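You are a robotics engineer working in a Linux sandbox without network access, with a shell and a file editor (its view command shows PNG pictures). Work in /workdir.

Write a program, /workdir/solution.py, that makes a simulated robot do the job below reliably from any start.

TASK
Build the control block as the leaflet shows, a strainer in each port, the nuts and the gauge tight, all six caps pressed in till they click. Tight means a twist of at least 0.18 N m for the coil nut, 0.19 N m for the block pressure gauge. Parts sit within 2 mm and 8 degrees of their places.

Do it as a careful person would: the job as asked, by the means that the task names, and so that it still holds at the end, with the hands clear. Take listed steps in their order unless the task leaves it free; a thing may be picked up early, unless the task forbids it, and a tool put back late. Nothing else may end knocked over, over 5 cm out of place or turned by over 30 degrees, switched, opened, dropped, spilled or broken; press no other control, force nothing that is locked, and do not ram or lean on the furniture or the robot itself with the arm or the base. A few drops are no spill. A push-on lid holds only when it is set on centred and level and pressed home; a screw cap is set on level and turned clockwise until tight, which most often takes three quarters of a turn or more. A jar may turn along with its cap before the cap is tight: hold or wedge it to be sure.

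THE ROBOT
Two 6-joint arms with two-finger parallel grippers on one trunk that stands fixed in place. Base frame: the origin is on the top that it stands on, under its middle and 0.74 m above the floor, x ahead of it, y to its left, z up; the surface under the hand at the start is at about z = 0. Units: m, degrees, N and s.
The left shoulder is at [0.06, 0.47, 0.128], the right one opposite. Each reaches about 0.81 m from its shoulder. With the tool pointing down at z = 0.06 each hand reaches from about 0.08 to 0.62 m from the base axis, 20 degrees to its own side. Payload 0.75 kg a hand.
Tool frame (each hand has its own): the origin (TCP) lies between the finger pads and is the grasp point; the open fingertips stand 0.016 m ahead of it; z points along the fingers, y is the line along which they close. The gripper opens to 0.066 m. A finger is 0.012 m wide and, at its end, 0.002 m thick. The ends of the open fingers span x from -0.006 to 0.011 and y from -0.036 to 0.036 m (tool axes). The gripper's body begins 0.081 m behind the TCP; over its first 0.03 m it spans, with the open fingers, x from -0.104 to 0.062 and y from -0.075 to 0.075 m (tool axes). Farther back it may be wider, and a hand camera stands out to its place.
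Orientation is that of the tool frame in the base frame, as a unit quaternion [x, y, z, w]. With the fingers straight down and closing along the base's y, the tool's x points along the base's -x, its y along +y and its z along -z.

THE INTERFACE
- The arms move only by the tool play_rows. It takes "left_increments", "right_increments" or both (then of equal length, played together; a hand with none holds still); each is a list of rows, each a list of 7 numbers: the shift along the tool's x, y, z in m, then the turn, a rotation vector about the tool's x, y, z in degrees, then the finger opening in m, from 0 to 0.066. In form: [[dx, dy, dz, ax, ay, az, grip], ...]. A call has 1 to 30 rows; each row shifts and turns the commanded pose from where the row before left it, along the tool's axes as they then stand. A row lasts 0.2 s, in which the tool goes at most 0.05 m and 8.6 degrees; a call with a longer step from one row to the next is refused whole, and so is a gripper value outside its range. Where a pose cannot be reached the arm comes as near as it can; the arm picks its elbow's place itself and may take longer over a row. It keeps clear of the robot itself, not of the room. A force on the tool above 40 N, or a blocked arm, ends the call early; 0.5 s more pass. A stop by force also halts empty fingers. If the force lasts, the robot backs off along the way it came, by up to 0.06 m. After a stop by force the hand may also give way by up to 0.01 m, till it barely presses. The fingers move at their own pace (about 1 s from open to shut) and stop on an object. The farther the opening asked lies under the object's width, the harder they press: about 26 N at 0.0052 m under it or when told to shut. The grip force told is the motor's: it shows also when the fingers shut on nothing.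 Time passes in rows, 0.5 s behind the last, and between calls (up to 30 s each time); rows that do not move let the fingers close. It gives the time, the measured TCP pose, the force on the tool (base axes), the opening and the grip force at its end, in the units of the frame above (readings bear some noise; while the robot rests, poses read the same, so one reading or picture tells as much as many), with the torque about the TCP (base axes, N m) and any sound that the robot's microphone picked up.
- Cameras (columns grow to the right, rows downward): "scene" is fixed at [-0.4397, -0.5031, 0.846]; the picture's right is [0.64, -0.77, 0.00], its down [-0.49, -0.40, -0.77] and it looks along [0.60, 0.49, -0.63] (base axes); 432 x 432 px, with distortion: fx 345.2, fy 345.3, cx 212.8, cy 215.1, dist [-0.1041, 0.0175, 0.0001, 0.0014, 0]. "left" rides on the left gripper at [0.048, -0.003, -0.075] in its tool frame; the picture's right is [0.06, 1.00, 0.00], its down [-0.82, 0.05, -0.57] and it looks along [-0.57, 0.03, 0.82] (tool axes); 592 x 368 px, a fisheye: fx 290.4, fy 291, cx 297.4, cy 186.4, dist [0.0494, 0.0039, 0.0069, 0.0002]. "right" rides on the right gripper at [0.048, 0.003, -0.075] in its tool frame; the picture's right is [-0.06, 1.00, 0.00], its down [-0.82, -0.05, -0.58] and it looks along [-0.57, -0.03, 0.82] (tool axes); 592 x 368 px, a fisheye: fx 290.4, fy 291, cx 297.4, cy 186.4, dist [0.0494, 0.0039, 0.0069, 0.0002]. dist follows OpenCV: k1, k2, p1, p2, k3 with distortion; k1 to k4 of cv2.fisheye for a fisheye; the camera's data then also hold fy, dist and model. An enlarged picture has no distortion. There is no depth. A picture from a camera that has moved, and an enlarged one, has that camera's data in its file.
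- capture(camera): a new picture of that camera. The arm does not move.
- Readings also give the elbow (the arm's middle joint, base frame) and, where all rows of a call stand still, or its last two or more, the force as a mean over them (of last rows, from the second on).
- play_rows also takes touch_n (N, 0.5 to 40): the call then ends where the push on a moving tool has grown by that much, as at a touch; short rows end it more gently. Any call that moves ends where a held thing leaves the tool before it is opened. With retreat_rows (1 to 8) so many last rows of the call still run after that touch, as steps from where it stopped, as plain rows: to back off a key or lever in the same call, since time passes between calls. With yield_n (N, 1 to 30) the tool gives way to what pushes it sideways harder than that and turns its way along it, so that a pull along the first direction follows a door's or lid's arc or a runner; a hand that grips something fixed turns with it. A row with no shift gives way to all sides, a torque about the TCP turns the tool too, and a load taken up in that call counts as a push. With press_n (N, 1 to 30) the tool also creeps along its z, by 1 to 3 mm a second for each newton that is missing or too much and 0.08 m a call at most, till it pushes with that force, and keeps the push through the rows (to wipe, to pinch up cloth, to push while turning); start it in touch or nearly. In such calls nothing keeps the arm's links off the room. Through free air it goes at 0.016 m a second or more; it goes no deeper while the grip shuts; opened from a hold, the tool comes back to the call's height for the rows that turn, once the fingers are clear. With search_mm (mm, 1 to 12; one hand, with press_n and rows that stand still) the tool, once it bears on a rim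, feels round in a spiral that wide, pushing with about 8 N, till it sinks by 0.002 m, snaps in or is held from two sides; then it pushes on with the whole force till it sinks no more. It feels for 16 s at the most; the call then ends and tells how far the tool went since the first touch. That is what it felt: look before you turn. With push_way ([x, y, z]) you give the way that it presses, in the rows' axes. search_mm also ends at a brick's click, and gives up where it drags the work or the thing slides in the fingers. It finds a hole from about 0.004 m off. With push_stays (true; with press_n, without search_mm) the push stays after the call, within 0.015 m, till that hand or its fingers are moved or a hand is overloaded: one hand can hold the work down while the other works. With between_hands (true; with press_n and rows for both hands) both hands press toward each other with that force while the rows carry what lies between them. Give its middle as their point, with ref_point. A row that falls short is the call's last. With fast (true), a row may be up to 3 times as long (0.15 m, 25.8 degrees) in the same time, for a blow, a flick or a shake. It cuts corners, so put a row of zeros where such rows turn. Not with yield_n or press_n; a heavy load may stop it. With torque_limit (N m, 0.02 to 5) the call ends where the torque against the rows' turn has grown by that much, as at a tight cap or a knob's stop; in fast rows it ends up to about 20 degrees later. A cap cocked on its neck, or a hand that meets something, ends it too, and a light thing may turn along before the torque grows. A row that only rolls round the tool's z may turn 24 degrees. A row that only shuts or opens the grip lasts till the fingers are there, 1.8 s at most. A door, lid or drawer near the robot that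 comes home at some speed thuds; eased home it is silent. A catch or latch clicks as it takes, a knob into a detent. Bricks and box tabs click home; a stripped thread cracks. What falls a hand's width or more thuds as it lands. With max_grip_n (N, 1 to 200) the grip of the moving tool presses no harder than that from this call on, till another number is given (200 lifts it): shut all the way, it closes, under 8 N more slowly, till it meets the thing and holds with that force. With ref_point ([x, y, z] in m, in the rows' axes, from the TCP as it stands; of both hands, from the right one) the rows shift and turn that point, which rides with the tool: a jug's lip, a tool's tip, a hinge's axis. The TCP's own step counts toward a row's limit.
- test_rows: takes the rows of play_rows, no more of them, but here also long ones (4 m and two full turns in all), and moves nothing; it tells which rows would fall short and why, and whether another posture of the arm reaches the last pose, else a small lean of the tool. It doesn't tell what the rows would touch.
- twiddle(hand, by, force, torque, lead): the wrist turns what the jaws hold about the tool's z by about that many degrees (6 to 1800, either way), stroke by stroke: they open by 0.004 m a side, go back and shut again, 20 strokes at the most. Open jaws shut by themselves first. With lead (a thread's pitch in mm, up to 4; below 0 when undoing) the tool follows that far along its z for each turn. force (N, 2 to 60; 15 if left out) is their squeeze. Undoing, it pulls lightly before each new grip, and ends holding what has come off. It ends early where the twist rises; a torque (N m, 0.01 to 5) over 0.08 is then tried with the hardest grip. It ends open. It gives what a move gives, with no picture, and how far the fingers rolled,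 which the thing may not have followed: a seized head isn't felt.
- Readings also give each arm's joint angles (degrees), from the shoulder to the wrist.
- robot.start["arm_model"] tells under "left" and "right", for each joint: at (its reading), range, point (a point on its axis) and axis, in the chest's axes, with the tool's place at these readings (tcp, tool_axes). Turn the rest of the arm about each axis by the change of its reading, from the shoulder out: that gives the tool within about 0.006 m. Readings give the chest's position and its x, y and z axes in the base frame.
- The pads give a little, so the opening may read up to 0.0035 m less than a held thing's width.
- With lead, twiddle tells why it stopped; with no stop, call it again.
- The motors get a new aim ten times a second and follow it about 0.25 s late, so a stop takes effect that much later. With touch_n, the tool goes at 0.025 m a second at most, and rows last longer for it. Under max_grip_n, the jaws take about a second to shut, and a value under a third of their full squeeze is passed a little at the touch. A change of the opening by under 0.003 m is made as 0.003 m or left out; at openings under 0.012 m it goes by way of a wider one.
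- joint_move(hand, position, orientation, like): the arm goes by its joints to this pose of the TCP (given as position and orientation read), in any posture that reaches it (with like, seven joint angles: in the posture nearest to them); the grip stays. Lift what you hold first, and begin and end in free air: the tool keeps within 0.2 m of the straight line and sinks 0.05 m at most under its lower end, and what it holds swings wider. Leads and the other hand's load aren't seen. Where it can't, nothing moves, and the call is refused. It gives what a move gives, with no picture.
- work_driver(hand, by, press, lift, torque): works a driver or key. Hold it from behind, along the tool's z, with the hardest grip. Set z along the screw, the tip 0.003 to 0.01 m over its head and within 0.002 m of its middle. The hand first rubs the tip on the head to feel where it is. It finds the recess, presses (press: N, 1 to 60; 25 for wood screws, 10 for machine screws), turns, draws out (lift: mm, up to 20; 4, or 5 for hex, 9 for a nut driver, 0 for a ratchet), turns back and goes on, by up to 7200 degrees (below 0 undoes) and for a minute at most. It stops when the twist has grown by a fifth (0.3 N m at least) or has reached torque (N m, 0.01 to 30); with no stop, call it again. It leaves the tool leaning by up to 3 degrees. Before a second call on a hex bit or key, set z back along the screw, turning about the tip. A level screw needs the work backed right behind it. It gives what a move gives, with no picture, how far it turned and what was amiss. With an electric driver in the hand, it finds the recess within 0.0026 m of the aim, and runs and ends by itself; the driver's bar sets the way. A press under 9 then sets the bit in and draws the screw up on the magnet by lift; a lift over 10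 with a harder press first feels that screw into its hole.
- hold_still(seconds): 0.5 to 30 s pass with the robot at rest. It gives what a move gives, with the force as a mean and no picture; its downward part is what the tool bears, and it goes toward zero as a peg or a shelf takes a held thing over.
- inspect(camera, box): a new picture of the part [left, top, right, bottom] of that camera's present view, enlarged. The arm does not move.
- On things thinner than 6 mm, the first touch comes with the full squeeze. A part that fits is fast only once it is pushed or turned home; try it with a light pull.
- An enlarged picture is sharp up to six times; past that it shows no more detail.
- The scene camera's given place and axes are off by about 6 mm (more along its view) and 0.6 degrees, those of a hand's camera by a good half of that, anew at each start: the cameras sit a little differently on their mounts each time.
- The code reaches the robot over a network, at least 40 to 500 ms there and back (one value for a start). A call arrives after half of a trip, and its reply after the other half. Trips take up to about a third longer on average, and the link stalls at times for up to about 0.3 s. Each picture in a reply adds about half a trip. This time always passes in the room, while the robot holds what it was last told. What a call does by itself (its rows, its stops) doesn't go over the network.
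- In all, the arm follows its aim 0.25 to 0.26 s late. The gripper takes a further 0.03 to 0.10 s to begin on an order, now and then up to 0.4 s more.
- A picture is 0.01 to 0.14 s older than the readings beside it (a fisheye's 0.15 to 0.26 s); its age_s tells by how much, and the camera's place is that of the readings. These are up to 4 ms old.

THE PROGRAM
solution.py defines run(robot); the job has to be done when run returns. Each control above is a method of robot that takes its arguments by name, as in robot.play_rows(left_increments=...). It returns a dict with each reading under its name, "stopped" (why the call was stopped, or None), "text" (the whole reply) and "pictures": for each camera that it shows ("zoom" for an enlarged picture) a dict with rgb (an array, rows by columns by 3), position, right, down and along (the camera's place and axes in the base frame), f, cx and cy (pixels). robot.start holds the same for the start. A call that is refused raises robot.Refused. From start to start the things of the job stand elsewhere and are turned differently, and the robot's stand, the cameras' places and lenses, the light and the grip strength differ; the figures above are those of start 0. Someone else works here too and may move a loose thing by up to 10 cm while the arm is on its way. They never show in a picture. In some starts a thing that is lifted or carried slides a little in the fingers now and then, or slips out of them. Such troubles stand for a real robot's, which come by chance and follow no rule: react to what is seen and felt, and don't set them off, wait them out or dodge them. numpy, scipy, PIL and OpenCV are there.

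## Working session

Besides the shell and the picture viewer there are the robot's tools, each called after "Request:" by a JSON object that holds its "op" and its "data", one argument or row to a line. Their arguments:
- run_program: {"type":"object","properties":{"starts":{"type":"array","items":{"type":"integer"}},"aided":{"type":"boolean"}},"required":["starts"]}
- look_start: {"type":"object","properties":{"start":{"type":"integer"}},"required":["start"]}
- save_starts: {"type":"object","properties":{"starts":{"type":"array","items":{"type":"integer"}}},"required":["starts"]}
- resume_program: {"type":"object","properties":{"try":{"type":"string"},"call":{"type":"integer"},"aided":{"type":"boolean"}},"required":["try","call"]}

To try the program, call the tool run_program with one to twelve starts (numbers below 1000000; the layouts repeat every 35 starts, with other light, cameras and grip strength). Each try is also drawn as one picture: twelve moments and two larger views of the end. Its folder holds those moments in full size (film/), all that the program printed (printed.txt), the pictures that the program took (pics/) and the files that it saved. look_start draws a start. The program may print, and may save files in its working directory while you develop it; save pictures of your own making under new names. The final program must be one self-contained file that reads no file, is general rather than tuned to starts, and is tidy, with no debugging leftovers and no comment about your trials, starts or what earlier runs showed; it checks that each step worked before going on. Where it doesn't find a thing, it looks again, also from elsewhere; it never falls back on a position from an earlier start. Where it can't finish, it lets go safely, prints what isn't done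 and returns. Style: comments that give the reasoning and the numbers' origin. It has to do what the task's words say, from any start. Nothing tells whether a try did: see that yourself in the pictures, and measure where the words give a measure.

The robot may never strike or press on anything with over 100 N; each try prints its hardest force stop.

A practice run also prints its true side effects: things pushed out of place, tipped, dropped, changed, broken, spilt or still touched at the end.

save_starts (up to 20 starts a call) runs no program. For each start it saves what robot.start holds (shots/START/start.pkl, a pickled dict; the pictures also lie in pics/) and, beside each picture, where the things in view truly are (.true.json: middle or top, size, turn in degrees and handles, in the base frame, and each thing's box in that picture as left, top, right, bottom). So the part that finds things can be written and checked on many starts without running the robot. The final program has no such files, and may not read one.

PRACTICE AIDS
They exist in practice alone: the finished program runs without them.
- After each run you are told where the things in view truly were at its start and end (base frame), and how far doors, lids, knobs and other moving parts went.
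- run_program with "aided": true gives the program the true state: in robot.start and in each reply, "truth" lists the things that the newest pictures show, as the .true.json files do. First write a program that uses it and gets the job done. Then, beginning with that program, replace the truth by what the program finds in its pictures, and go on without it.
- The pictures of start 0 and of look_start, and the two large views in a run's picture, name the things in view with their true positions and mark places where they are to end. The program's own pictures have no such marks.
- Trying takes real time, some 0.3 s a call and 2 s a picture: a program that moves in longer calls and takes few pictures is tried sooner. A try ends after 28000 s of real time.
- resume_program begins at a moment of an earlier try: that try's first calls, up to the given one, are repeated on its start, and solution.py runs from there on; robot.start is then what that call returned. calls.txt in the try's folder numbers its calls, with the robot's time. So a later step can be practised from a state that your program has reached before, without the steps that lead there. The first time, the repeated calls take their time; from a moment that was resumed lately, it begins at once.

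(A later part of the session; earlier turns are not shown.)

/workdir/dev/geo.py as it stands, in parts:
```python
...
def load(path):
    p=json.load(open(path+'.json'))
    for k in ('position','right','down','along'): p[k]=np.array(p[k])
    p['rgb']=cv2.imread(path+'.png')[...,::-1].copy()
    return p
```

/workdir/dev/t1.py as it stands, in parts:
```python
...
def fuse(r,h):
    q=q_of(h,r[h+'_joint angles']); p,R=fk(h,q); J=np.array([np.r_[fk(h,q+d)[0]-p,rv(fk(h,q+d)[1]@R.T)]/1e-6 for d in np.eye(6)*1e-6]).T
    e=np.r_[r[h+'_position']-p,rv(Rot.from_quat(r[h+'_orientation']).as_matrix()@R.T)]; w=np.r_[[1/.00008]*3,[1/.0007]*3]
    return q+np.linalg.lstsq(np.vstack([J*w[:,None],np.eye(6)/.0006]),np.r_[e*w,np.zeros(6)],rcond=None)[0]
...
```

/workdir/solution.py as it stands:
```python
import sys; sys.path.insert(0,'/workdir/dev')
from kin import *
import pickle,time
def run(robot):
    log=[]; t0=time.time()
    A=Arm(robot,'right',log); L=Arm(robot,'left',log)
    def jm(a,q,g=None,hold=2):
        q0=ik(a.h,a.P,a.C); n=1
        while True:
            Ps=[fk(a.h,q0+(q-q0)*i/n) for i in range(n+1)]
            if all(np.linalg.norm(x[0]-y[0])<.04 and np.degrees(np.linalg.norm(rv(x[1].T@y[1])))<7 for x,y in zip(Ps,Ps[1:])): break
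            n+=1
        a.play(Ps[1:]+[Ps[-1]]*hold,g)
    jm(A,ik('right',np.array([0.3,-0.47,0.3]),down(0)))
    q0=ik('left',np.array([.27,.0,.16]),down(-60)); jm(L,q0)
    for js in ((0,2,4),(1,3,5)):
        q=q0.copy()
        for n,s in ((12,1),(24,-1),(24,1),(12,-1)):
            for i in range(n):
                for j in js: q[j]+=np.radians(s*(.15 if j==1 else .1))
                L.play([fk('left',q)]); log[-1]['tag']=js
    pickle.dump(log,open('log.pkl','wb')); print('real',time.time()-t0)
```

```bash
mkdir -p /workdir/dev/src; cd /workdir/dev; cat > src/10_geom.py <<'E'
import itertools

import cv2
import numpy as np
from scipy.ndimage import gaussian_filter1d
from scipy.optimize import least_squares
from scipy.spatial.transform import Rotation

MM = 0.001
DEG = np.pi / 180
EX, EY, EZ = np.eye(3)
norm = np.linalg.norm


class Setback(Exception):
    """A step did not go as planned; the caller looks again and retries."""


# ---------------------------------------------------------------- poses (4 x 4 matrices)

def rx(a):
    c, s = np.cos(a), np.sin(a)
    return np.array([[1, 0, 0], [0, c, -s], [0, s, c]])


def ry(a):
    c, s = np.cos(a), np.sin(a)
    return np.array([[c, 0, s], [0, 1, 0], [-s, 0, c]])


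def rz(a):
    c, s = np.cos(a), np.sin(a)
    return np.array([[c, -s, 0], [s, c, 0], [0, 0, 1]])


def turn(rotvec):
    return cv2.Rodrigues(np.array(rotvec, float))[0]


def rotvec(R):
    return Rotation.from_matrix(R[:3, :3]).as_rotvec()


def pose(p=(0, 0, 0), R=np.eye(3)):
    T = np.eye(4)
    T[:3, :3], T[:3, 3] = R, p
    return T


def inv(T):
    return pose(-T[:3, 3] @ T[:3, :3], T[:3, :3].T)


def apply(T, X):
    return np.asarray(X) @ T[:3, :3].T + T[:3, 3]


def nudge(x):
    """The pose made of a shift x[:3] and a rotation vector x[3:]."""
    return pose(x[:3], turn(x[3:]))


def offset(A, B):
    """Shift and rotation vector that lead from pose A to pose B, in A's axes."""
    D = inv(A) @ B
    return np.r_[D[:3, 3], rotvec(D)]


def moved(T, shift):
    return pose(T[:3, 3] + shift, T[:3, :3])


def unit(v):
    return np.asarray(v) / (norm(v, axis=-1, keepdims=True) + 1e-12)


def angle_between(a, b):
    return np.arccos(np.clip(unit(a) @ unit(b), -1, 1))


def swing(a, b):
    """The shortest rotation that takes direction a to direction b."""
    return turn(unit(np.cross(a, b)) * angle_between(a, b))


def heading(v):
    return np.arctan2(v[1], v[0])


def wrap(a):
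    return (a + np.pi) % (2 * np.pi) - np.pi


def downward(yaw, lean=0.0):
    """Fingers down; the camera looks towards `yaw`, and `lean` tips the fingers that way too."""
    return rz(yaw) @ ry(np.pi - lean)


# ---------------------------------------------------------------- arm kinematics
# Link lengths and joint ranges are those of robot.start["arm_model"] (ranges less a margin).

SIDE = {"left": -1.0, "right": 1.0}
UPPER_ARM, UPPER_ARM_BEND, FOREARM, HAND = 0.30592, 11.248 * DEG, 0.29986, 0.19972
JOINT_LOW = np.array([-170, -100, 21, -110, 12, -171]) * DEG
JOINT_HIGH = np.array([170, 68, 174, 110, 123, 171]) * DEG


def shoulder(hand):
    return np.array([0.06, -0.47 * SIDE[hand], 0.128])


def links(hand, q):
    """Elbow, wrist and tool pose for the joint angles q."""
    waist = rz(q[0])
    elbow = shoulder(hand) + (waist @ ry(q[1] + UPPER_ARM_BEND))[:, 2] * UPPER_ARM
    fore = waist @ ry(q[1] + q[2])
    wrist = elbow + fore[:, 2] * FOREARM
    R = fore @ rz(q[3]) @ ry(q[4]) @ rz(q[5])
    return elbow, wrist, pose(wrist + R[:, 2] * HAND, R)


def forward(hand, q):
    return links(hand, q)[2]


def inverse(hand, T):
    """Joint angles (elbow up) for a tool pose; a stretched arm if it is out of reach."""
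    w = T[:3, 3] - T[:3, 2] * HAND - shoulder(hand)
    bend = np.arccos(np.clip((w @ w - UPPER_ARM ** 2 - FOREARM ** 2) / (2 * UPPER_ARM * FOREARM), -1, 1))
    lift = np.arctan2(norm(w[:2]), w[2]) - np.arctan2(FOREARM * np.sin(bend), UPPER_ARM + FOREARM * np.cos(bend))
    M = (rz(heading(w)) @ ry(lift + bend)).T @ T[:3, :3]
    return np.array([heading(w), lift - UPPER_ARM_BEND, bend + UPPER_ARM_BEND, heading(M[:, 2]),
                     np.arccos(np.clip(M[2, 2], -1, 1)), np.arctan2(M[2, 1], -M[2, 0])])
E
cat > src/20_vision.py <<'E'
# ---------------------------------------------------------------- fitting outlines to pictures

BRIGHT, WARM, COLOUR = 0, 1, 2


class View:
    """An enlarged (pinhole) picture of a hand camera with the readings that belong to it."""

    def __init__(self, picture, arm):
        self.arm, self.q, self.width = arm, arm.q.copy(), arm.width
        self.f, self.centre = picture["f"], np.array([picture["cx"], picture["cy"]])
        u, _, vt = np.linalg.svd(np.stack([picture["right"], picture["down"], picture["along"]], 1))
        self.told = inv(arm.reading) @ pose(picture["position"], u @ vt)
        self.rgb = cv2.GaussianBlur(picture["rgb"].astype(np.float32), (0, 0), 0.6)
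        self.size = self.rgb.shape[0]
        self.channels = np.dstack([self.rgb.mean(2), self.rgb[..., 0] - self.rgb[..., 2], self.rgb.mean(2)])
        self.hidden = self.finger_mask()

    @property
    def in_tool(self):
        return self.arm.mount @ self.told

    @property
    def camera(self):
        return forward(self.arm.hand, self.q + self.arm.offsets) @ self.in_tool

    def pixels(self, Y):
        return Y[..., :2] / Y[..., 2:] * self.f + self.centre

    def on_level(self, uv, z):
        """Where the ray through a pixel meets the level z, and its depth there."""
        camera = self.camera
        ray = camera[:3, :3] @ np.r_[(np.asarray(uv) - self.centre) / self.f, 1]
        depth = (z - camera[2, 3]) / min(ray[2], -1e-6)
        return camera[:3, 3] + depth * ray, depth

    def finger_mask(self):
        mask = np.zeros((self.size, self.size), np.uint8)
        grow = self.arm.mount_doubt
        for side in (-1, 1):
            corners = [(x * (half + grow), side * (self.width / 2 + y), z)
                       for z, half, inner, outer in ((0.016 + grow, 0.005, 0.0, 0.003), (-0.045, 0.027, 0.006, 0.027))
                       for x in (-1, 1) for y in (inner - grow, outer + grow)]
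            Y = apply(inv(self.in_tool), corners)
            Y[:, 2] = np.maximum(Y[:, 2], 0.004)
            cv2.fillConvexPoly(mask, cv2.convexHull(self.pixels(Y).astype(np.int32)), 1)
        return mask


class Outline:
    """Points on a thing's edges with their tangent, outward side, picture channel and polarity."""

    def __init__(self):
        self.pieces = []

    def add(self, points, along, outward, channel, sign):
        count = len(points)
        self.pieces.append((points, np.broadcast_to(along, (count, 3)), np.broadcast_to(outward, (count, 3)),
                            np.full(count, channel), np.full(count, sign)))

    def circle(self, centre, radius, count, channel=BRIGHT, sign=0):
        a = (np.arange(count) + 0.5) * 2 * np.pi / count
        out = np.stack([np.cos(a), np.sin(a), 0 * a], 1)
        self.add(np.asarray(centre) + radius * out, np.cross(EZ, out), out, channel, sign)

    def line(self, a, b, outward, count, channel=BRIGHT, sign=0):
        a, b = np.array(a, float), np.array(b, float)
        self.add(a + (np.arange(count)[:, None] + 0.5) / count * (b - a), unit(b - a), outward, channel, sign)

    def flanks(self, eye, foot, radius, height, count, channel=BRIGHT, sign=0):
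        """The two lines where an upright cylinder's side turns away from the eye."""
        d = (eye - foot)[:2]
        if norm(d) > radius * 1.05:
            for side in (-1, 1):
                out = rz(heading(d) + side * np.arccos(radius / norm(d)))[:, 0]
                self.line(foot + out * radius, foot + out * radius + EZ * height, out, count, channel, sign)

    def arrays(self):
        return [np.concatenate(column) for column in zip(*self.pieces)]


def behind_box(eye, X, low, high):
    d = X - eye
    d = np.where(np.abs(d) < 1e-9, 1e-9, d)
    t0, t1 = (np.array(low) - eye) / d, (np.array(high) - eye) / d
    return np.maximum(np.minimum(t0, t1).max(1), 0) < np.minimum(np.maximum(t0, t1).min(1), 1)


def behind_cylinder(eye, X, centre, radius, z0, z1):
    d = X - eye
    dz = np.where(np.abs(d[:, 2]) < 1e-9, 1e-9, d[:, 2])
    ta, tb = (z0 - eye[2]) / dz, (z1 - eye[2]) / dz
    first, last = np.maximum(np.minimum(ta, tb), 0), np.minimum(np.maximum(ta, tb), 1)
    e = eye[:2] - np.array(centre[:2])
    t = np.clip(-(d[:, :2] @ e) / ((d[:, :2] ** 2).sum(1) + 1e-12), first, last)
    return (first < last) & (norm(e + t[:, None] * d[:, :2], axis=1) < radius)


def edge_candidates(view, uv, normal, channel, sign, reach):
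    """Offsets (px) and strengths of the three best edges across each outline point."""
    s = np.arange(-reach - 3, reach + 3.01, 0.5, dtype=np.float32)
    sideways = normal[:, ::-1] * [-1, 1]
    profile = 0
    for k in (-1.5, 0, 1.5):
        at = (uv[:, None] + s[:, None] * normal[:, None] + k * sideways[:, None]).astype(np.float32)
        profile = profile + cv2.remap(view.channels, at, None, cv2.INTER_LINEAR, borderMode=cv2.BORDER_REPLICATE) / 3
    profile = np.take_along_axis(profile, channel[:, None, None], 2)[..., 0]
    drop = -2 * gaussian_filter1d(profile, 1.4, axis=1, order=1)
    drop = np.where(sign[:, None] == 0, np.abs(drop), drop * sign[:, None])
    a, b, c = drop[:, 5:-7], drop[:, 6:-6], drop[:, 7:-5]
    peak = np.where((b > a) & (b >= c) & (b > 2.0), b, 0)
    best = np.argsort(-peak, 1)[:, :3]
    a, b, c, peak = (np.take_along_axis(m, best, 1) for m in (a, b, c, peak))
    return s[6:-6][best] + 0.25 * (a - c) / np.minimum(a - 2 * b + c, -1e-6) * (peak > 0), peak


def visible_outline(view, outline, T):
    X, along, outward, channel, sign = outline(inv(T)[:3, 3])
    ahead = apply(T, X)[:, 2] > 0.02
    X, along, outward, channel, sign = (a[ahead] for a in (X, along, outward, channel, sign))
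    uv = view.pixels(apply(T, X))
    normal = unit(view.pixels(apply(T, X + 1e-4 * along)) - uv)[:, ::-1] * [1, -1]
    normal *= np.sign(((view.pixels(apply(T, X + 1e-4 * outward)) - uv) * normal).sum(1))[:, None]
    at = np.clip(uv, 0, view.size - 1).astype(int)
    seen = (uv > 5).all(1) & (uv < view.size - 6).all(1) & (view.hidden[at[:, 1], at[:, 0]] == 0)
    return X[seen], uv[seen], normal[seen], channel[seen], sign[seen]


class Fit:
    """Moves a model until its outline lies on the picture's edges.

    placing(x) is the model's pose in the camera's frame and `spread` the doubt in each number of
    x. The search across the outline narrows through `reaches` (px). `share` is the part of the
    outline that ends within a pixel of an edge, `information` the weight of the result.
    """

    def __init__(self, view, outline, placing, spread, reaches, slack=1.0):
        spread = np.asarray(spread, float)
        self.x, self.count, self.share = np.zeros(len(spread)), 0, 0.0
        for reach in reaches:
            self.T = placing(self.x)
            X, uv, normal, channel, sign = visible_outline(view, outline, self.T)
            if len(X) < 8:
                return
            found, strength = edge_candidates(view, uv, normal, channel, sign, reach)
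            J = np.array([((view.pixels(apply(placing(self.x + d), X)) - uv) * normal).sum(1) / 1e-5
                          for d in np.eye(len(spread)) * 1e-5]).T
            trust = strength / (strength + 8) * np.sqrt(strength / (strength.max(1, keepdims=True) + 1e-6))
            step = np.zeros(len(spread))
            for sigma in np.geomspace(reach / 1.5, max(reach / 5, 0.45 * slack), 6):
                w = trust * np.exp(-0.5 * ((found - (J @ step)[:, None]) / sigma) ** 2)
                w /= (w.sum(1, keepdims=True) + 0.1) * 4 * sigma ** 2
                self.information = J.T @ (J * w.sum(1)[:, None])
                step = np.linalg.solve(self.information + np.diag(spread ** -2),
                                       J.T @ (w * found).sum(1) - self.x / spread ** 2)
            self.x = self.x + step
        self.T = placing(self.x)
        on_edge = ((np.abs(found - (J @ step)[:, None]) < slack) & (strength > 3)).any(1)
        self.count, self.share = int(on_edge.sum()), float(on_edge.mean())


# ---------------------------------------------------------------- the block
# Measured in hand-camera pictures; origin under the body's middle, x from the ports to the rail.

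BLOCK_TOP, STEM_TOP = 0.056, 0.127
PORTS = [np.array([-0.036, -0.0024 + 0.065 * k, BLOCK_TOP]) for k in (1, 0, -1)]
STEMS = [np.array([0.0252, 0.0302 + 0.065 * k, BLOCK_TOP]) for k in (1, 0, -1)]
GAUGE_HOLE = np.array([0.025, -0.102, BLOCK_TOP])


def block_outline(eye):
    edges, chamfer = Outline(), 1.1 * MM
    for port in PORTS:
        edges.circle(port, 0.0072, 24, BRIGHT, -1)
    edges.circle(GAUGE_HOLE, 0.00645, 24, BRIGHT, -1)
    for stem in STEMS:
        edges.circle((*stem[:2], STEM_TOP), 0.00645, 16, BRIGHT, 1)
        edges.flanks(eye, stem + EZ * 0.012, 0.0065, 0.039, 8)
    for axis, side in itertools.product((0, 1), (-1, 1)):
        out, along, count = side * np.eye(3)[axis], np.eye(3)[1 - axis], (50, 20)[axis]
        half, length = (0.055, 0.135)[axis], (0.129, 0.049)[axis]
        beyond = (eye @ out - half) / (eye[2] - BLOCK_TOP)
        middle = (out * (half - chamfer) + EZ * BLOCK_TOP if beyond < -1
                  else out * half + EZ * (BLOCK_TOP - chamfer if beyond < 0 else 0.012))
        edges.line(middle - along * length, middle + along * length, out, count, WARM, 1)
        half, length = (0.0649, 0.1598)[axis], (0.156, 0.061)[axis]
        middle = out * half + EZ * (0.012 if eye @ out < half else 0)
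        edges.line(middle - along * length, middle + along * length, out, count, BRIGHT, -1)
    for x, y in itertools.product((-0.054, 0.054), (-0.149, 0.149)):
        edges.circle((x, y, 0.012), 0.0075, 12, BRIGHT, 1)
    if eye[0] < 0.036:
        edges.line((0.0461, -0.059, BLOCK_TOP), (0.0461, 0.1247, BLOCK_TOP), -EX, 30, BRIGHT, -1)
    columns = edges.arrays()
    X = columns[0] + unit(eye - columns[0]) * 0.003
    hidden = (behind_box(eye, X, (-0.0535, -0.1335, 0), (0.0535, 0.1335, BLOCK_TOP - 0.0002))
              | behind_box(eye, X, (0.0464, -0.06, 0), (0.05, 0.126, 0.079)))
    for stem in STEMS:
        hidden |= behind_cylinder(eye, X, stem, 0.0062, 0, STEM_TOP - 0.0003)
        hidden |= behind_cylinder(eye, X, stem, 0.015, 0, BLOCK_TOP + 0.007)
    return [column[~hidden] for column in columns]


def fit_block(view, guess, shift, tilt, reaches):
    """Fits the block, starting from its pose `guess` in the camera's frame."""
    pivot = pose((0, 0, 0.15))
    rest = inv(pivot) @ guess
    fit = Fit(view, block_outline, lambda x: pivot @ nudge(x) @ rest, [shift] * 3 + [tilt] * 3, reaches)
    fit.pivot = pivot
    return fit


def search_block(view):
    """Finds the block without a prior: any two dark ellipses may be two of its four holes."""
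    bright = view.channels[..., BRIGHT]
    dark = bright < 0.45 * cv2.morphologyEx(bright, cv2.MORPH_CLOSE, np.ones((61, 61), np.uint8))
    holes = []
    for contour in cv2.findContours(dark.astype(np.uint8), cv2.RETR_LIST, cv2.CHAIN_APPROX_NONE)[0]:
        if len(contour) >= 16:
            uv, (short, long), _ = cv2.fitEllipse(contour)
            place, depth = view.on_level(uv, BLOCK_TOP)
            if (short > 4 and abs(cv2.contourArea(contour) / (np.pi * short * long / 4) - 1) < 0.06
                    and 0.008 < np.sqrt(short * long) * depth / view.f < 0.02):
                holes.append(place)
    best = None
    for (a, b), (m, n) in itertools.product(itertools.combinations(holes[:8], 2),
                                            itertools.permutations(PORTS + [GAUGE_HOLE], 2)):
        yaw = wrap(heading(b - a) - heading(n - m))
        # The ports face the robot.
        if abs(norm(a - b) / norm(m - n) - 1) < 0.12 and abs(yaw) < 40 * DEG:
            guess = inv(view.camera) @ pose((a + b) / 2 - rz(yaw) @ (m + n) / 2, rz(yaw))
            fit = fit_block(view, guess, 0.02, 0.06, (14, 10, 6, 3, 2))
            if best is None or fit.count > best.count:
                best = fit
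            if best.share > 0.8 and best.count > 120:
                break
    return best if best is not None and best.share > 0.65 and best.count > 100 else None


class Calibration:
    """Explains all sightings of the block by its place, joint offsets and camera mount errors.

    The task tells that the hand lies 2 to 6 degrees from its reading and that a camera is some
    millimetres and tenths of a degree off its mount; these are the priors.
    """
    ARM_SPREAD = np.r_[np.array([1, 1, 1.5, 3, 3, 3]) * DEG, [3.5 * MM] * 3, [0.35 * DEG] * 3]
    NOISE = np.diag(np.r_[[0.15 * MM] * 3, [0.04 * DEG] * 3] ** 2)

    def __init__(self, arms):
        self.arms, self.sightings, self.block = arms, [], None
        self.x = np.zeros(4 + 12 * len(arms))

    def add(self, view, fit):
        doubt = np.linalg.inv(fit.information + np.eye(6)) + self.NOISE
        self.sightings.append((self.arms.index(view.arm), view.q, view.told @ fit.pivot,
                               inv(fit.T) @ fit.pivot, np.linalg.cholesky(np.linalg.inv(doubt)).T))
        if self.block is None:
            block = view.camera @ fit.T
            self.x[:4] = *block[:2, 3], 0, heading(block[:, 0])
        self.x = least_squares(self.misfit, self.x, x_scale=0.01, loss="soft_l1", f_scale=3, max_nfev=6).x
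        self.block = pose(self.x[:3], rz(self.x[3]))
        for arm, x in zip(self.arms, self.x[4:].reshape(-1, 12)):
            arm.offsets, arm.mount = x[:6], self.mount(x)

    @staticmethod
    def mount(x):
        lens = pose((0.048, 0, -0.075))
        return lens @ nudge(x[6:]) @ inv(lens)

    def misfit(self, x):
        block, errors = pose(x[:3], rz(x[3])), x[4:].reshape(-1, 12)
        mounts = [self.mount(e) for e in errors]
        rows = [(errors / self.ARM_SPREAD).ravel(), [x[2] / (0.5 * MM)]]
        for k, q, told, seen, weight in self.sightings:
            D = inv(block @ seen) @ forward(self.arms[k].hand, q + errors[k, :6]) @ mounts[k] @ told
            rows.append(weight @ np.r_[D[:3, 3], cv2.Rodrigues(D[:3, :3])[0].ravel()])
        return np.concatenate(rows)
E
cat > src/30_arm.py <<'E'
# ---------------------------------------------------------------- one arm

OPEN = 0.066
WIDE_VIEW, BLOCK_VIEW, CLOSE_VIEW = (96, 0, 496, 368), (126, 0, 466, 300), (186, 40, 406, 260)


class Arm:
    """Moves one arm to true poses. `reading` and `aim` are in the robot's own, uncorrected terms."""

    def __init__(self, robot, hand):
        self.robot, self.hand = robot, hand
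        self.offsets, self.mount, self.mount_doubt = np.zeros(6), np.eye(4), 5 * MM
        self.read(robot.start)
        self.aim, self.grip = self.reading, self.width

    def read(self, reply):
        def get(name):
            return reply[f"{self.hand}_{name}"]
        self.reply = reply
        self.reading = pose(get("position"), Rotation.from_quat(get("orientation")).as_matrix())
        self.q = inverse(self.hand, self.reading)
        self.width = get("gripper_width")
        self.force = np.array(reply.get(f"{self.hand}_mean force", get("wrist_force")))

    @property
    def tool(self):
        return forward(self.hand, self.q + self.offsets)

    def joints_for(self, T):
        return inverse(self.hand, T) - self.offsets

    def reaches(self, T):
        true = inverse(self.hand, T)
        return (true[2] > JOINT_LOW[2] - 2 * DEG
                and (true - self.offsets > JOINT_LOW).all() and (true - self.offsets < JOINT_HIGH).all())

    def play(self, aims, grip=None, **options):
        """Plays rows through the given aims; returns why the robot stopped early, if it did."""
        self.grip = self.grip if grip is None else float(np.clip(grip, 0, OPEN))
        for first in range(0, len(aims), 30):
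            rows = []
            for aim in aims[first:first + 30]:
                step = offset(self.aim, aim)
                rows.append([*map(float, step[:3]), *map(float, step[3:] / DEG), self.grip])
                self.aim = aim
            self.read(self.robot.play_rows(**{f"{self.hand}_increments": rows}, **options))
            if self.reply["stopped"]:
                self.aim = self.reading
                return self.reply["stopped"]
        return None

    def sync(self):
        """Makes the robot's commanded pose known again, after calls that changed it by feel."""
        self.aim = self.reading
        self.read(self.robot.joint_move(hand=self.hand, position=self.aim[:3, 3].tolist(),
                                        orientation=Rotation.from_matrix(self.aim[:3, :3]).as_quat().tolist(),
                                        like=self.reply[f"{self.hand}_joint angles"]))

    def steps(self, waypoints, stride=0.035):
        """Aims along straight joint-space legs, each within a row's limits, easing in and out."""
        path = np.array([inverse(self.hand, self.aim), *waypoints])
        fine = np.concatenate([np.linspace(a, b, 12)[:-1] for a, b in zip(path, path[1:])] + [path[-1:]])
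        tools = [forward(self.hand, q) for q in fine]
        cost = [offset(a, b) for a, b in zip(tools, tools[1:])]
        cost = np.r_[0, np.cumsum([max(norm(c[:3]) / stride, norm(c[3:]) / (7 * DEG)) + 1e-9 for c in cost])]
        marks = np.linspace(0, cost[-1], int(np.ceil(cost[-1])) + 1)
        if len(marks) > 2:
            marks = np.sort(np.r_[marks, marks[1] / 3, marks[-1] - marks[1] / 3])
        return [forward(self.hand, [np.interp(m, cost, column) for column in fine.T]) for m in marks[1:]]

    def look(self, box):
        reply = self.robot.inspect(camera=self.hand, box=list(box))
        return View(reply["pictures"]["zoom"], self)
E
cat > build.py <<'E'
import glob,sys
src=sorted(glob.glob('/workdir/dev/src/*.py'))
txt='\n\n'.join(open(f).read().rstrip('\n')+'\n' for f in src)
open('/workdir/dev/lib.py','w').write(txt)
if len(sys.argv)>1: open('/workdir/solution.py','w').write(txt)
E
python3 build.py; cd /workdir; cat > dev/t2.py <<'E'
import sys; sys.path.insert(0,'/workdir/dev')
from lib import *; import pickle,time
np.set_printoptions(precision=2,suppress=True,linewidth=200)
class FA:
    def __init__(s,h): s.hand=h; s.offsets=np.zeros(6); s.mount=np.eye(4); s.mount_doubt=.005
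for run in ('007_start4','007_start7','007_start9'):
    log=[e for e in pickle.load(open(f'runs/{run}/log.pkl','rb')) if 'pic' in e]
    A={h:FA(h) for h in SIDE}; cal=Calibration(list(A.values())); out=[]; t0=time.time()
    for i,e in enumerate(log):
        a=A[e['h']]; a.reading=pose(e['p'],e['R']); a.q=inverse(a.hand,a.reading); a.width=e['w']; v=View(e['pic'],a)
        f=search_block(v)
        if f is None: out.append('--'); continue
        if cal.block is not None:
            d=offset(cal.block@inv(f.T)@f.pivot,v.camera@f.pivot); out.append('%s%.1f/%.2f'%(a.hand[0],norm(d[:3])*1000,norm(d[3:])/DEG))
        cal.add(v,f)
    print(run,time.time()-t0,' '.join(out)); print(cal.x[:4]*1000)
    for x in cal.x[4:].reshape(-1,12): print(x[:6]/DEG,x[6:9]*1000,x[9:]/DEG)
E
python3 dev/t2.py
```

```text
007_start4 6.634081125259399 -- l6.4/1.81 l2.9/1.89 l3.0/1.08 l1.9/0.13 -- -- -- -- l0.8/0.30 -- -- l0.7/0.02 -- -- l0.3/0.09 -- -- l0.1/0.08 -- -- -- l0.2/0.05 l0.3/0.05 l0.0/0.03 -- -- -- r5.8/1.42 r5.3/1.23 -- r3.7/1.02 r0.8/0.29 r0.8/0.25 r0.6/0.21 r0.6/0.32 r1.0/0.48 r0.6/0.08 r0.6/0.09 r0.7/0.09 r0.4/0.10 r0.3/0.10 r0.5/0.33
[321.95 -29.54  -0.77   3.56]
[-0.46  0.5   0.2   1.47 -0.88  0.58] [-0.42 -0.79  0.07] [-0.46 -0.01  0.01]
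[ 0.36  0.31 -0.06 -0.63 -1.    0.17] [ 5.17  2.46 -3.81] [ 0.35  0.04 -0.02]
007_start7 8.438645839691162 -- l14.1/1.22 l3.8/1.91 l9.6/1.38 l8.1/0.50 -- -- -- -- l6.0/0.87 -- l4.7/0.80 l6.8/1.14 -- -- l1.7/0.22 l0.8/0.19 l0.2/0.03 l0.2/0.06 l0.2/0.02 l0.1/0.09 l0.1/0.06 l0.3/0.04 l0.3/0.04 l0.2/0.07 l0.3/0.05 l0.3/0.06 r17.4/3.80 r15.1/3.81 r2.1/2.54 r4.2/0.56 r1.1/0.43 r1.4/0.26 r0.6/0.22 r0.5/0.18 r0.5/0.21 r0.8/0.35 r0.4/0.14 r0.5/0.19 -- r0.2/0.06 r0.4/0.15 r0.4/0.15
[324.67 -34.48   0.15  -4.57]
[-0.46  0.58 -0.54 -0.07 -1.62  4.  ] [1.47 1.38 1.  ] [-0.38  0.27  0.04]
[ 0.72  0.38 -0.26 -3.36 -0.62  2.78] [-3.94 -0.81  3.26] [-0.1  -0.39  0.04]
007_start9 4.969545364379883 -- l16.1/3.00 l5.4/3.04 l1.5/1.40 l5.9/1.36 -- l0.9/0.70 -- -- l0.9/0.21 -- -- l0.9/0.07 l0.2/0.05 -- -- l0.2/0.07 -- l0.3/0.07 l0.3/0.08 -- -- l0.3/0.06 -- -- -- l0.0/0.06 -- r9.2/2.51 r12.4/2.79 -- r9.1/2.72 r6.1/2.39 r3.4/2.06 r5.9/1.31 r2.2/1.00 r1.6/0.41 r0.7/0.15 r0.8/0.23 r0.5/0.42 r0.4/0.04 r0.3/0.15 r0.5/0.08
[315.59 -30.66   0.05  -8.17]
[-1.59  0.27  0.01  3.28  0.14  1.81] [ 2.05  3.21 -3.15] [ 0.03  0.21 -0.  ]
[-0.76  0.27 -0.35  0.95  2.63  1.03] [-2.88  1.75  1.91] [ 0.24  0.13 -0.  ]
```

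```bash
cd /workdir/dev; python3 - <<'E'
s=open('src/20_vision.py').read()
s=s.replace('''        self.x = least_squares(self.misfit, self.x, x_scale=0.01, loss="soft_l1", f_scale=3, max_nfev=6).x
''','''        self.solve()
        errors = norm(self.misfit(self.x)[-6 * len(self.sightings):].reshape(-1, 6), axis=1)
        if errors.max() > 12:
            del self.sightings[errors.argmax()]
            self.solve()

    def solve(self):
        for _ in range(3):
            misfit = self.misfit(self.x)
            J = np.array([self.misfit(self.x + d) - misfit for d in np.eye(len(self.x)) * 1e-6]).T / 1e-6
            step = np.linalg.lstsq(J, -misfit, rcond=None)[0]
            self.x = self.x + step
            if np.abs(step).max() < 0.005:
                break
        self.doubt = np.linalg.pinv(J.T @ J)
''')
open('src/20_vision.py','w').write(s)
E
cat > src/40_room.py <<'E'
# ---------------------------------------------------------------- keeping clear of things

class Solid:
    """A box, or a cylinder about its own z if it is round."""

    def __init__(self, T, low, high, round=False):
        low, high = np.array(low, float), np.array(high, float)
        self.half, self.round = (high - low) / 2, round
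        self.middle = apply(T, (low + high) / 2)
        self.axes, self.span = T[:3, :3], norm(self.half)

    def distance(self, X):
        Y = np.abs((X - self.middle) @ self.axes)
        d = np.stack([norm(Y[:, :2], axis=1), Y[:, 2]], 1) - self.half[1:] if self.round else Y - self.half
        return norm(np.maximum(d, 0), axis=1) + np.minimum(d.max(1), 0)


def post(T, foot, radius, height):
    return Solid(T, np.array(foot) - (radius, radius, 0), np.array(foot) + (radius, radius, height), round=True)


def block_solids(T):
    solids = [Solid(T, (-0.055, -0.135, 0), (0.055, 0.135, BLOCK_TOP)),
              Solid(T, (-0.065, -0.160, 0), (0.065, 0.160, 0.012)),
              Solid(T, (0.046, -0.060, 0), (0.052, 0.126, 0.080))]
    solids += [post(T, (x, y, 0), 0.0075, 0.020) for x in (-0.054, 0.054) for y in (-0.149, 0.149)]
    solids += [post(T, stem, radius, height) for stem in STEMS for radius, height in ((0.0065, 0.071), (0.014, 0.007))]
    return solids


def robot_solids():
    """The camera pole and the two arm bases."""
    here = np.eye(4)
    return [post(here, (0, 0, 0), 0.033, 1.0), post(here, (0, 0, 0), 0.05, 0.085)] + [
        post(here, (*shoulder(hand)[:2], 0), radius, height)
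        for hand in SIDE for radius, height in ((0.11, 0.03), (0.075, 0.16))]


def hand_balls(width):
    """Balls (x, y, z, radius) in the tool frame that cover the fingers, body and cameras."""
    balls = []
    for z in (0.0145, 0.011, 0.006, 0.0, -0.007, -0.015, -0.024, -0.034, -0.046, -0.060, -0.074):
        half = np.interp(z, (-0.075, -0.045, 0.016), (0.022, 0.027, 0.0055))
        inner, outer = np.interp(z, (-0.055, 0.016), (0.007, 0)), np.interp(z, (-0.04, 0.016), (0.026, 0.003))
        radius = (outer - inner) / 2
        for x in np.linspace(radius - half, half - radius, 3):
            balls += [(x, side * (width / 2 + inner + radius), z, radius * 1.1) for side in (-1, 1)]
    balls += [(x, y, -0.093, 0.018) for x in (-0.012, 0.012) for y in np.linspace(-0.066, 0.066, 7)]
    balls += [(x, y, z, 0.02) for x, z in ((-0.098, -0.110), (-0.075, -0.112), (-0.100, -0.130), (-0.05, -0.125))
              for y in (-0.01, 0.01)]
    balls += [(0.05, 0, -0.08, 0.019), (0.045, 0, -0.105, 0.02)] + [(0, 0, z, 0.045) for z in (-0.13, -0.165, -0.2)]
    return np.array(balls)


def arm_balls(hand, q, balls):
    """The hand's balls and the forearm's in the base frame."""
    elbow, wrist, tool = links(hand, q)
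    forearm = np.c_[np.linspace(wrist, elbow, 7), np.full(7, 0.04)]
    return np.r_[np.c_[apply(tool, balls[:, :3]), balls[:, 3]], forearm]


def clearance(balls, solids, table=True):
    """The smallest gap between the balls and the solids or the table, told up to 4 cm."""
    gap = min(0.04, (balls[:, 2] - balls[:, 3]).min()) if table else 0.04
    for solid in solids:
        near = balls[norm(balls[:, :3] - solid.middle, axis=1) - balls[:, 3] < solid.span + gap]
        if len(near):
            gap = min(gap, (solid.distance(near[:, :3]) - near[:, 3]).min())
    return gap


def within_reach(arm, T):
    """T, with the fingers leaned away from the shoulder as little as makes it reachable."""
    across = unit(np.cross(T[:3, 3] - shoulder(arm.hand), EZ))
    for lean in np.arange(0, 60, 3) * DEG:
        leaned = pose(T[:3, 3], turn(across * lean) @ T[:3, :3])
        true = inverse(arm.hand, leaned)
        if true[2] > JOINT_LOW[2] + 6 * DEG and true[4] < JOINT_HIGH[4] - 4 * DEG:
            return leaned
    return T


def plan_route(arm, goal, solids, balls):
    """True joint waypoints from here to the pose `goal`, over the lowest level that is free.

    The arm trails its aim by up to about 15 mm, so that is the margin once the ends are left.
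    """
    hand, start = arm.hand, arm.tool
    ends = arm.q + arm.offsets, inverse(hand, goal)
    snug = [clearance(arm_balls(hand, q, balls), solids) - 2 * MM for q in ends]

    def raised(T, q, level):
        up = inverse(hand, within_reach(arm, moved(T, EZ * max(0, level - T[2, 3]))))
        up[5] = np.clip(q[5] + wrap(up[5] - q[5]), JOINT_LOW[5], JOINT_HIGH[5])
        return up

    def free(path):
        for a, b in zip(path, path[1:]):
            for q in np.linspace(a, b, 2 + int((np.abs(b - a) @ [0.6, 0.6, 0.45, 0.2, 0.25, 0.12]) / 0.012)):
                away = [np.abs(q - end) @ [0.6, 0.4, 0.3, 0.1, 0.1, 0.05] for end in ends]
                margin = min(0.018, *(gap + 0.15 * max(0, d - 0.02) for gap, d in zip(snug, away)))
                if clearance(arm_balls(hand, q, balls), solids) < margin:
                    return False
        return True

    if free(ends):
        return [ends[1]]
    levels = (0.07, 0.10, 0.13, 0.17, 0.21, 0.25, 0.30)
    for detour, level in itertools.product((False, True), levels):
        path = [ends[0], raised(start, ends[0], level), raised(goal, ends[1], level), ends[1]]
        if detour:
            # Roll the wrist in the open, ahead of the arm's own base, away from the pole and leaflet.
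            aside = inverse(hand, pose((0.25, -0.2 * SIDE[hand], level), downward(0)))
            path[2:2] = [np.r_[aside[:5], path[1][5]], np.r_[aside[:5], path[2][5]]]
        if free(path):
            return path[1:]
    raise Setback("no free way for the arm")
E
cat >> src/30_arm.py <<'E'

    def lagged(self, target, way):
        """The joint aim that brings the joints to `target` when they come from the side `way`."""
        return target + self.lag.mean(0) + (self.lag[1] - self.lag[0]) / 2 * way

    def follow(self, waypoints, grip=None, stride=0.035):
        """Goes through true joint waypoints."""
        path = [self.q] + [q - self.offsets for q in waypoints]
        aims = [self.lagged(b, np.clip((b - a) / DEG, -1, 1)) for a, b in zip(path, path[1:])]
        aims = self.steps(aims, stride)
        return self.play(aims + aims[-1:], grip)

    def settle(self, T, tolerance=0.6 * MM, tries=6, point=(0, 0, 0)):
        """Corrects by the readings until `point` of the tool is at its place under the pose T."""
        target = self.joints_for(T)
        for _ in range(tries):
            miss = apply(T, point) - apply(self.tool, point)
            if norm(miss * (1, 1, 0.5)) < tolerance and norm(offset(T, self.tool)[3:]) < 1.0 * DEG:
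                break
            way = np.clip((target - self.q) / self.FINE, -1, 1)
            self.play(self.steps([self.lagged(target, way)]) * 1)
            left = np.clip(target - self.q, -0.5 * DEG, 0.5 * DEG)
            self.lag += 0.6 * left * np.array([np.maximum(-way, 0), np.maximum(way, 0)])
        return apply(T, point) - apply(self.tool, point)
E
python3 - <<'E'
s=open('src/30_arm.py').read()
s=s.replace('''    def __init__(self, robot, hand):
''','''    # Friction makes each joint stop short of its aim: by this much going down and going up.
    LAG = np.array([[-0.2, -1.2, -0.4, -0.15, -0.25, -0.3], [0.2, 0.1, 0.4, 0.15, 0.25, 0.3]]) * DEG
    FINE = np.array([0.05, 0.1, 0.1, 0.1, 0.15, 0.4]) * DEG

    def __init__(self, robot, hand):
        self.lag = self.LAG.copy()
''')
open('src/30_arm.py','w').write(s)
E
python3 build.py; cd ..; python3 dev/t2.py; python3 - <<'E'
import json
for t in json.load(open('/workdir/shots/2/pics/000_scene.true.json'))['things']: print(t['name'],t['centre'],t['yaw'],t['tilt'])
E
```

```text
007_start4 5.202094793319702 -- l0.6/0.54 l0.8/0.05 l0.9/0.07 l0.4/0.16 -- -- -- -- l0.8/0.30 -- -- l0.7/0.03 -- -- l0.3/0.09 -- -- -- -- -- -- l0.2/0.07 l0.3/0.06 l0.1/0.04 -- -- -- r5.9/1.43 r4.9/0.44 -- r0.7/0.11 r1.2/0.18 r0.8/0.25 r0.6/0.21 r0.6/0.32 r1.0/0.48 r0.7/0.08 r0.6/0.09 r0.7/0.09 r0.4/0.10 r0.2/0.10 r0.5/0.33
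[321.92 -29.56  -0.77   3.61]
[-0.47  0.5   0.2   1.47 -0.88  0.57] [-0.43 -0.81  0.09] [-0.47 -0.01  0.01]
[ 0.37  0.31 -0.05 -0.63 -1.    0.17] [ 5.17  2.44 -3.79] [ 0.35  0.04 -0.02]
007_start7 5.734483957290649 -- l8.8/1.37 l1.0/0.05 l0.9/0.11 l0.3/0.07 -- -- -- -- l0.7/0.14 -- l0.2/0.20 l0.4/0.10 -- -- l0.2/0.10 l0.3/0.05 l0.1/0.03 l0.2/0.05 l0.2/0.01 l0.1/0.10 l0.1/0.06 l0.3/0.04 l0.3/0.04 l0.2/0.07 l0.3/0.05 l0.3/0.06 r17.4/3.79 r9.0/0.55 r0.8/0.03 r1.9/0.30 r0.6/0.25 r1.0/0.19 r0.6/0.24 r0.5/0.18 r0.5/0.21 r0.8/0.35 r0.4/0.14 r0.5/0.19 -- r0.2/0.05 r0.4/0.14 r0.4/0.15
[324.7  -34.49   0.15  -4.68]
[-0.46  0.58 -0.54 -0.07 -1.62  4.  ] [1.47 1.39 0.98] [-0.38  0.27  0.04]
[ 0.72  0.38 -0.26 -3.36 -0.62  2.78] [-3.94 -0.8   3.27] [-0.1  -0.39  0.04]
007_start9 2.9622271060943604 -- l5.9/0.45 l0.6/0.10 l1.4/0.18 l0.6/0.29 -- l0.2/0.23 -- -- l0.9/0.22 -- -- l1.0/0.13 l0.2/0.08 -- -- l0.2/0.06 -- l0.3/0.07 l0.3/0.06 -- -- l0.3/0.06 -- -- -- l0.1/0.08 -- r9.2/2.51 r4.7/0.38 -- r0.4/0.21 r1.1/0.16 r0.9/0.12 r0.8/0.03 r0.4/0.22 r0.3/0.24 r0.2/0.20 r0.8/0.23 r0.5/0.42 r0.4/0.04 r0.3/0.16 r0.5/0.08
[315.58 -30.65   0.1   -8.13]
[-1.59  0.25  0.01  3.28  0.15  1.79] [ 2.06  3.12 -3.06] [ 0.02  0.21 -0.  ]
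[-0.76  0.27 -0.35  0.95  2.63  1.03] [-2.89  1.77  1.92] [ 0.24  0.13 -0.  ]
coil spacer [0.081, 0.049, 0.005] 117.0 0
valve coil [0.352, 0.28, 0.022] -152.0 0
port strainer [0.413, 0.119, 0.011] -99.0 0
coil spacer [0.216, 0.096, 0.005] 148.0 0
valve coil [0.252, 0.368, 0.022] 60.0 0
port strainer [0.138, 0.073, 0.011] 159.0 0
coil spacer [0.27, 0.535, 0.005] 59.0 0
valve coil [0.433, 0.523, 0.022] 19.0 0
port strainer [0.447, -0.064, 0.011] -7.0 0
coil nut [0.238, 0.189, 0.007] -116.0 0
terminal cap [0.422, 0.059, 0.01] -38.0 90
block port cap [0.401, -0.089, 0.012] -136.0 0
coil nut [0.264, 0.305, 0.007] 172.0 0
terminal cap [0.225, -0.119, 0.01] 1.0 90
block port cap [0.113, -0.241, 0.012] -104.0 0
coil nut [0.127, 0.279, 0.007] 157.0 0
```

```bash
cd /workdir
cat > dev/x.py <<'E'
# helpers for experiments only
import sys; sys.path.insert(0,'/workdir/dev')
from lib import *; import lib, pickle, time, json
np.set_printoptions(precision=2,suppress=True,linewidth=200)
class Stub:
    def __init__(s,a): s.hand=a.hand; s.offsets=a.offsets.copy(); s.mount=a.mount.copy(); s.mount_doubt=a.mount_doubt; s.reading=a.reading; s.q=a.q; s.width=a.width
SHOTS=[]
def shot(a,box,tag=''):
    pic=a.robot.inspect(camera=a.hand,box=list(box))['pictures']['zoom']; SHOTS.append((pic,Stub(a),tag)); return View(pic,a)
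def save(name='shots.pkl',**k): pickle.dump(dict(shots=SHOTS,**k),open(name,'wb'))
def load(run,name='shots.pkl'):
    d=pickle.load(open(f'/workdir/runs/{run}/{name}','rb')); d['views']=[]
    for pic,st,tag in d['shots']:
        if 'arms' in d: st.offsets,st.mount=d['arms'][st.hand]
        v=View(pic,st); v.tag=tag; v.raw=pic['rgb']; d['views'].append(v)
    return d
def mosaic(ims,cols=4,size=370,name='/workdir/tmp/a.png',labels=None):
    out=[]
    for i,im in enumerate(ims):
        im=cv2.resize(np.ascontiguousarray(im[...,::-1]).astype(np.uint8),(size,size),interpolation=cv2.INTER_AREA if im.shape[0]>size else cv2.INTER_CUBIC); cv2.putText(im,str(labels[i] if labels else i),(5,18),0,.55,(255,0,255),2); out.append(im)
    while len(out)%cols: out.append(out[0]*0)
    cv2.imwrite(name,np.vstack([np.hstack(out[i:i+cols]) for i in range(0,len(out),cols)]))
def draw(im,uv,c=(255,0,255),k=1):
    for u in np.atleast_2d(uv):
        if np.abs(u).max()<5000: cv2.circle(im,tuple(int(round(x*16)) for x in ((u+.5)*k-.5)),16,c,-1,cv2.LINE_AA,4)
E
cat > solution.py <<'E'
import sys; sys.path.insert(0,'/workdir/dev')
from x import *
def aimed(point,yaw,lean,d,ang=18):
    R=downward(yaw*DEG,lean*DEG); return pose(np.array(point)-R@[.048-d*np.sin(ang*DEG),0,-.075+d*np.cos(ang*DEG)],R)
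def run(robot):
    t0=time.time(); L,R=arms=[Arm(robot,h) for h in ('left','right')]; cal=Calibration(arms)
    truth=json.load(open('/workdir/shots/2/pics/000_scene.true.json'))['things']
    for a in arms:
        p=a.reading; t=a.reply['time_s']; a.sync(); print('sync',offset(p,a.reading)*[1e3,1e3,1e3,57,57,57],a.reply['time_s']-t,a.reply['text'][:150].replace('\n','|') if a is L else '')
    solids=robot_solids()+[Solid(np.eye(4),(.485,-.3,0),(.6,.3,.3))]
    def go(a,T,extra=[]): 
        s=a.follow(plan_route(a,T,solids+extra,hand_balls(a.grip)))
        if s: print('STOP',s)
    park=lambda a:go(a,pose((.3,-.47*SIDE[a.hand],.3),downward(0)))
    park(R)
    for a in arms:
        s=-SIDE[a.hand]
        if cal.block is None:
            go(a,within_reach(a,aimed((.32,.05*s,.056),-60*s,0,.28))); v=shot(a,BLOCK_VIEW,'c'); cal.add(v,search_block(v)); solids+=block_solids(cal.block)
        for y,yaw,lean,d in ((.03,-60,0,.27),(.05,0,0,.22),(.06,80,0,.22),(.07,30,25,.22),(.08,-60,-25,.22),(0,-60,25,.25),(.06,-150,20,.23),(.06,-200,0,.21),(.04,-90,0,.19)):
            T=within_reach(a,aimed(apply(cal.block,(0,y*s,.056)),yaw*s,lean,d))
            try: go(a,T)
            except Setback as e: print(e,yaw,lean); continue
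            v=shot(a,BLOCK_VIEW,'c'); f=search_block(v)
            if f is None: f=fit_block(v,inv(v.camera)@cal.block,.005,.02,(14,10,6,3,2)); print('(prior)',end='')
            d=offset(cal.block@inv(f.T)@f.pivot,v.camera@f.pivot); print('%s %d %.2f %.1f/%.2f'%(a.hand[0],f.count,f.share,norm(d[:3])*1000,norm(d[3:])/DEG),end='; '); cal.add(v,f)
        print(); a.mount_doubt=.0015
        for P,yaw in ((PORTS[1],-50),(STEMS[1]+EZ*.04,-60),(PORTS[1-int(s)],-30)):
            T=pose(apply(cal.block,P+EZ*.07),downward(yaw*s*DEG)); go(a,T); e=[norm((T[:3,3]-a.tool[:3,3])[:2])]
            for i in range(8):
                m=a.settle(T,.0003,1); e.append(norm(m[:2]))
            print('settle',np.array(e)*1000,m*1000,(a.lag/DEG).ravel())
        park(a)
    print(cal.x[:4]*1000,[(x[:6]/DEG,x[6:9]*1000) for x in cal.x[4:].reshape(-1,12)]); print(np.sqrt(np.diag(cal.doubt))*1000)
    parts=[post(np.eye(4),(*t['centre'][:2],0),.035 if 'coil' in t['name'][-4:] else .015,2*t['centre'][2]) for t in truth]+[post(np.eye(4),(.21,-.25,0),.06,.06),Solid(np.eye(4),(.32,-.36,0),(.41,-.1,.025))]
    def closeups(a,t,views):
        for yaw,lean,d in views:
            T=aimed(t['centre'],yaw,lean,d,22)
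            try:
                assert a.reaches(T) and clearance(arm_balls(a.hand,inverse(a.hand,T),hand_balls(OPEN)),solids+parts)>.008
                go(a,T,parts); a.settle(T,.003,2); shot(a,(216,40,376,200),t['name'])
            except (Setback,AssertionError) as e: print('skip',t['name'],yaw,lean,e)
    closeups(L,truth[6],((20,0,.125),(20,35,.135)))
    closeups(L,truth[7],((19,0,.16),(19,35,.17),(-71,35,.17),(109,35,.17),(60,20,.16)))
    closeups(L,truth[4],((60,35,.17),(-30,35,.17),(-120,35,.17)))
    closeups(L,truth[15],((-70,0,.125),(-70,35,.135)))
    closeups(L,truth[5],((-70,-15,.125),(-70,35,.135)))
    park(L)
    closeups(R,truth[13],((1,0,.13),(91,-15,.13),(91,30,.135),(181,20,.135)))
    closeups(R,truth[14],((80,0,.13),(80,35,.135),(160,35,.135)))
    for yaw,lean in ((60,0),(60,35),(0,35)):
        T=aimed((.21,-.25,.02),yaw,lean,.19,22); go(R,T,parts); shot(R,(196,20,396,220),'gauge')
    for y in (-.1,.1):
        go(R,within_reach(R,pose((.25,y-.1,.2),downward(y*5,20*DEG)))); shot(R,(0,0,592,368),'leaf')
    park(R); save(arms={a.hand:(a.offsets,a.mount) for a in arms},block=cal.block); print('real',time.time()-t0)
E
```

```text
(no output)
```

```bash
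cd /workdir; python3 - <<'E'
import sys; sys.path.insert(0,'dev')
from x import *
L=[e for e in pickle.load(open('runs/004_start2/log.pkl','rb')) if 'pic' in e]
class A: pass
for i,uv in ((10,(318,104)),(9,(85,258))):
    e=L[i]; a=A(); a.hand=e['h']; a.offsets=np.zeros(6); a.mount=np.eye(4); a.mount_doubt=.005; a.reading=pose(e['p'],e['R']); a.q=inverse(a.hand,a.reading); a.width=.066
    v=View(e['pic'],a); print(v.on_level(uv,.045)[0]*1000, v.on_level((555,135),.01)[0]*1000)
E
```

```text
[ 200.14 -186.6    45.  ] [ 222.22 -113.27   10.  ]
[ 195.05 -172.46   45.  ] [331.98  58.55  10.  ]
```

```bash
cd /workdir; sed -i 's/(.21,-.25,0),.06,.06/(.2,-.185,0),.035,.06/; s/aimed((.21,-.25,.02)/aimed((.2,-.185,.02)/' solution.py; grep -c "185" solution.py
```

```text
2
```

Request:
{"op": "run_program", "data": {
  "starts": [2]
}}

```text
start 2: the program crashed; ended at 2 s after 3 calls; force stops 0; side effects: none; picture: runs/009_start2/film.png
truly, at the start (base frame, m): coil spacer middle [0.081, 0.049, 0.005], turned 117.0 degrees; valve coil middle [0.352, 0.28, 0.022], turned -152.0 degrees; port strainer middle [0.413, 0.119, 0.011], turned -99.0 degrees; coil spacer middle [0.216, 0.096, 0.005], turned 148.0 degrees; valve coil middle [0.252, 0.368, 0.022], turned 60.0 degrees; port strainer middle [0.138, 0.073, 0.011], turned 159.0 degrees; coil spacer middle [0.27, 0.535, 0.005], turned 59.0 degrees; valve coil middle [0.433, 0.523, 0.022], turned 19.0 degrees; port strainer middle [0.447, -0.064, 0.011], turned -7.0 degrees; coil nut middle [0.238, 0.189, 0.007], turned -116.0 degrees; terminal cap middle [0.422, 0.059, 0.01], turned -38.0 degrees; block port cap middle [0.401, -0.089, 0.012], turned -136.0 degrees; coil nut middle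 [0.264, 0.305, 0.007], turned 172.0 degrees; terminal cap middle [0.225, -0.119, 0.01], turned 1.0 degrees; block port cap middle [0.113, -0.241, 0.012], turned -104.0 degrees; coil nut middle [0.127, 0.279, 0.007], turned 157.0 degrees
truly, at the end (base frame, m): coil spacer middle [0.081, 0.049, 0.005], turned 117.0 degrees; valve coil middle [0.352, 0.28, 0.022], turned -152.0 degrees; port strainer middle [0.413, 0.119, 0.011], turned -99.0 degrees; coil spacer middle [0.216, 0.096, 0.005], turned 148.0 degrees; valve coil middle [0.252, 0.368, 0.022], turned 60.0 degrees; port strainer middle [0.138, 0.073, 0.011], turned 159.0 degrees; coil spacer middle [0.27, 0.535, 0.005], turned 59.0 degrees; valve coil middle [0.433, 0.523, 0.022], turned 19.0 degrees; port strainer middle [0.447, -0.064, 0.011], turned -7.0 degrees; coil nut middle [0.238, 0.189, 0.007], turned -116.0 degrees; terminal cap middle [0.422, 0.059, 0.01], turned -38.0 degrees; block port cap middle [0.401, -0.089, 0.012], turned -136.0 degrees; coil nut middle [0.264, 0.305, 0.007], turned 172.0 degrees; terminal cap middle [0.225, -0.119, 0.01], turned 1.0 degrees; block port cap middle [0.113, -0.241, 0.012], turned -104.0 degrees; coil nut middle [0.127, 0.279, 0.007], turned 157.0 degrees
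sync [-0.55 -0.22  2.49  0.    0.34  0.  ] 0.8 time_s: 0.8|left_position: [0.3916, 0.3702, 0.2649]|left_orientation: [0.0, 1.0, 0.004, -0.013]|left_wrist_force: [-0.1, -0.5, 4.3]|left_wrist_torque:
sync [-0.41  0.1   0.59 -0.    0.11 -0.  ] 1.7 
Traceback (most recent call last):
  File "solution.py", line 15, in run
    park(R)
    ~~~~^^^
  File "solution.py", line 14, in <lambda>
    park=lambda a:go(a,pose((.3,-.47*SIDE[a.hand],.3),downward(0)))
                  ~~^^^^^^^^^^^^^^^^^^^^^^^^^^^^^^^^^^^^^^^^^^^^^^^
  File "solution.py", line 12, in go
    s=a.follow(plan_route(a,T,solids+extra,hand_balls(a.grip)))
  File "/workdir/dev/lib.py", line 516, in follow
    return self.play(aims + aims[-1:], grip)
           ~~~~~~~~~^^^^^^^^^^^^^^^^^^^^^^^^
  File "/workdir/dev/lib.py", line 478, in play
    self.read(self.robot.play_rows(**{f"{self.hand}_increments": rows}, **options))
              ~~~~~~~~~~~~~~~~~~~~^^^^^^^^^^^^^^^^^^^^^^^^^^^^^^^^^^^^^^^^^^^^^^^^
Refused: 0.0661 is not a number from 0 to 0.066
```

```bash
cd /workdir; sed -i 's/self.aim, self.grip = self.reading, self.width/self.aim, self.grip = self.reading, OPEN/' dev/src/30_arm.py; python3 dev/build.py
```

```text
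(no output)
```

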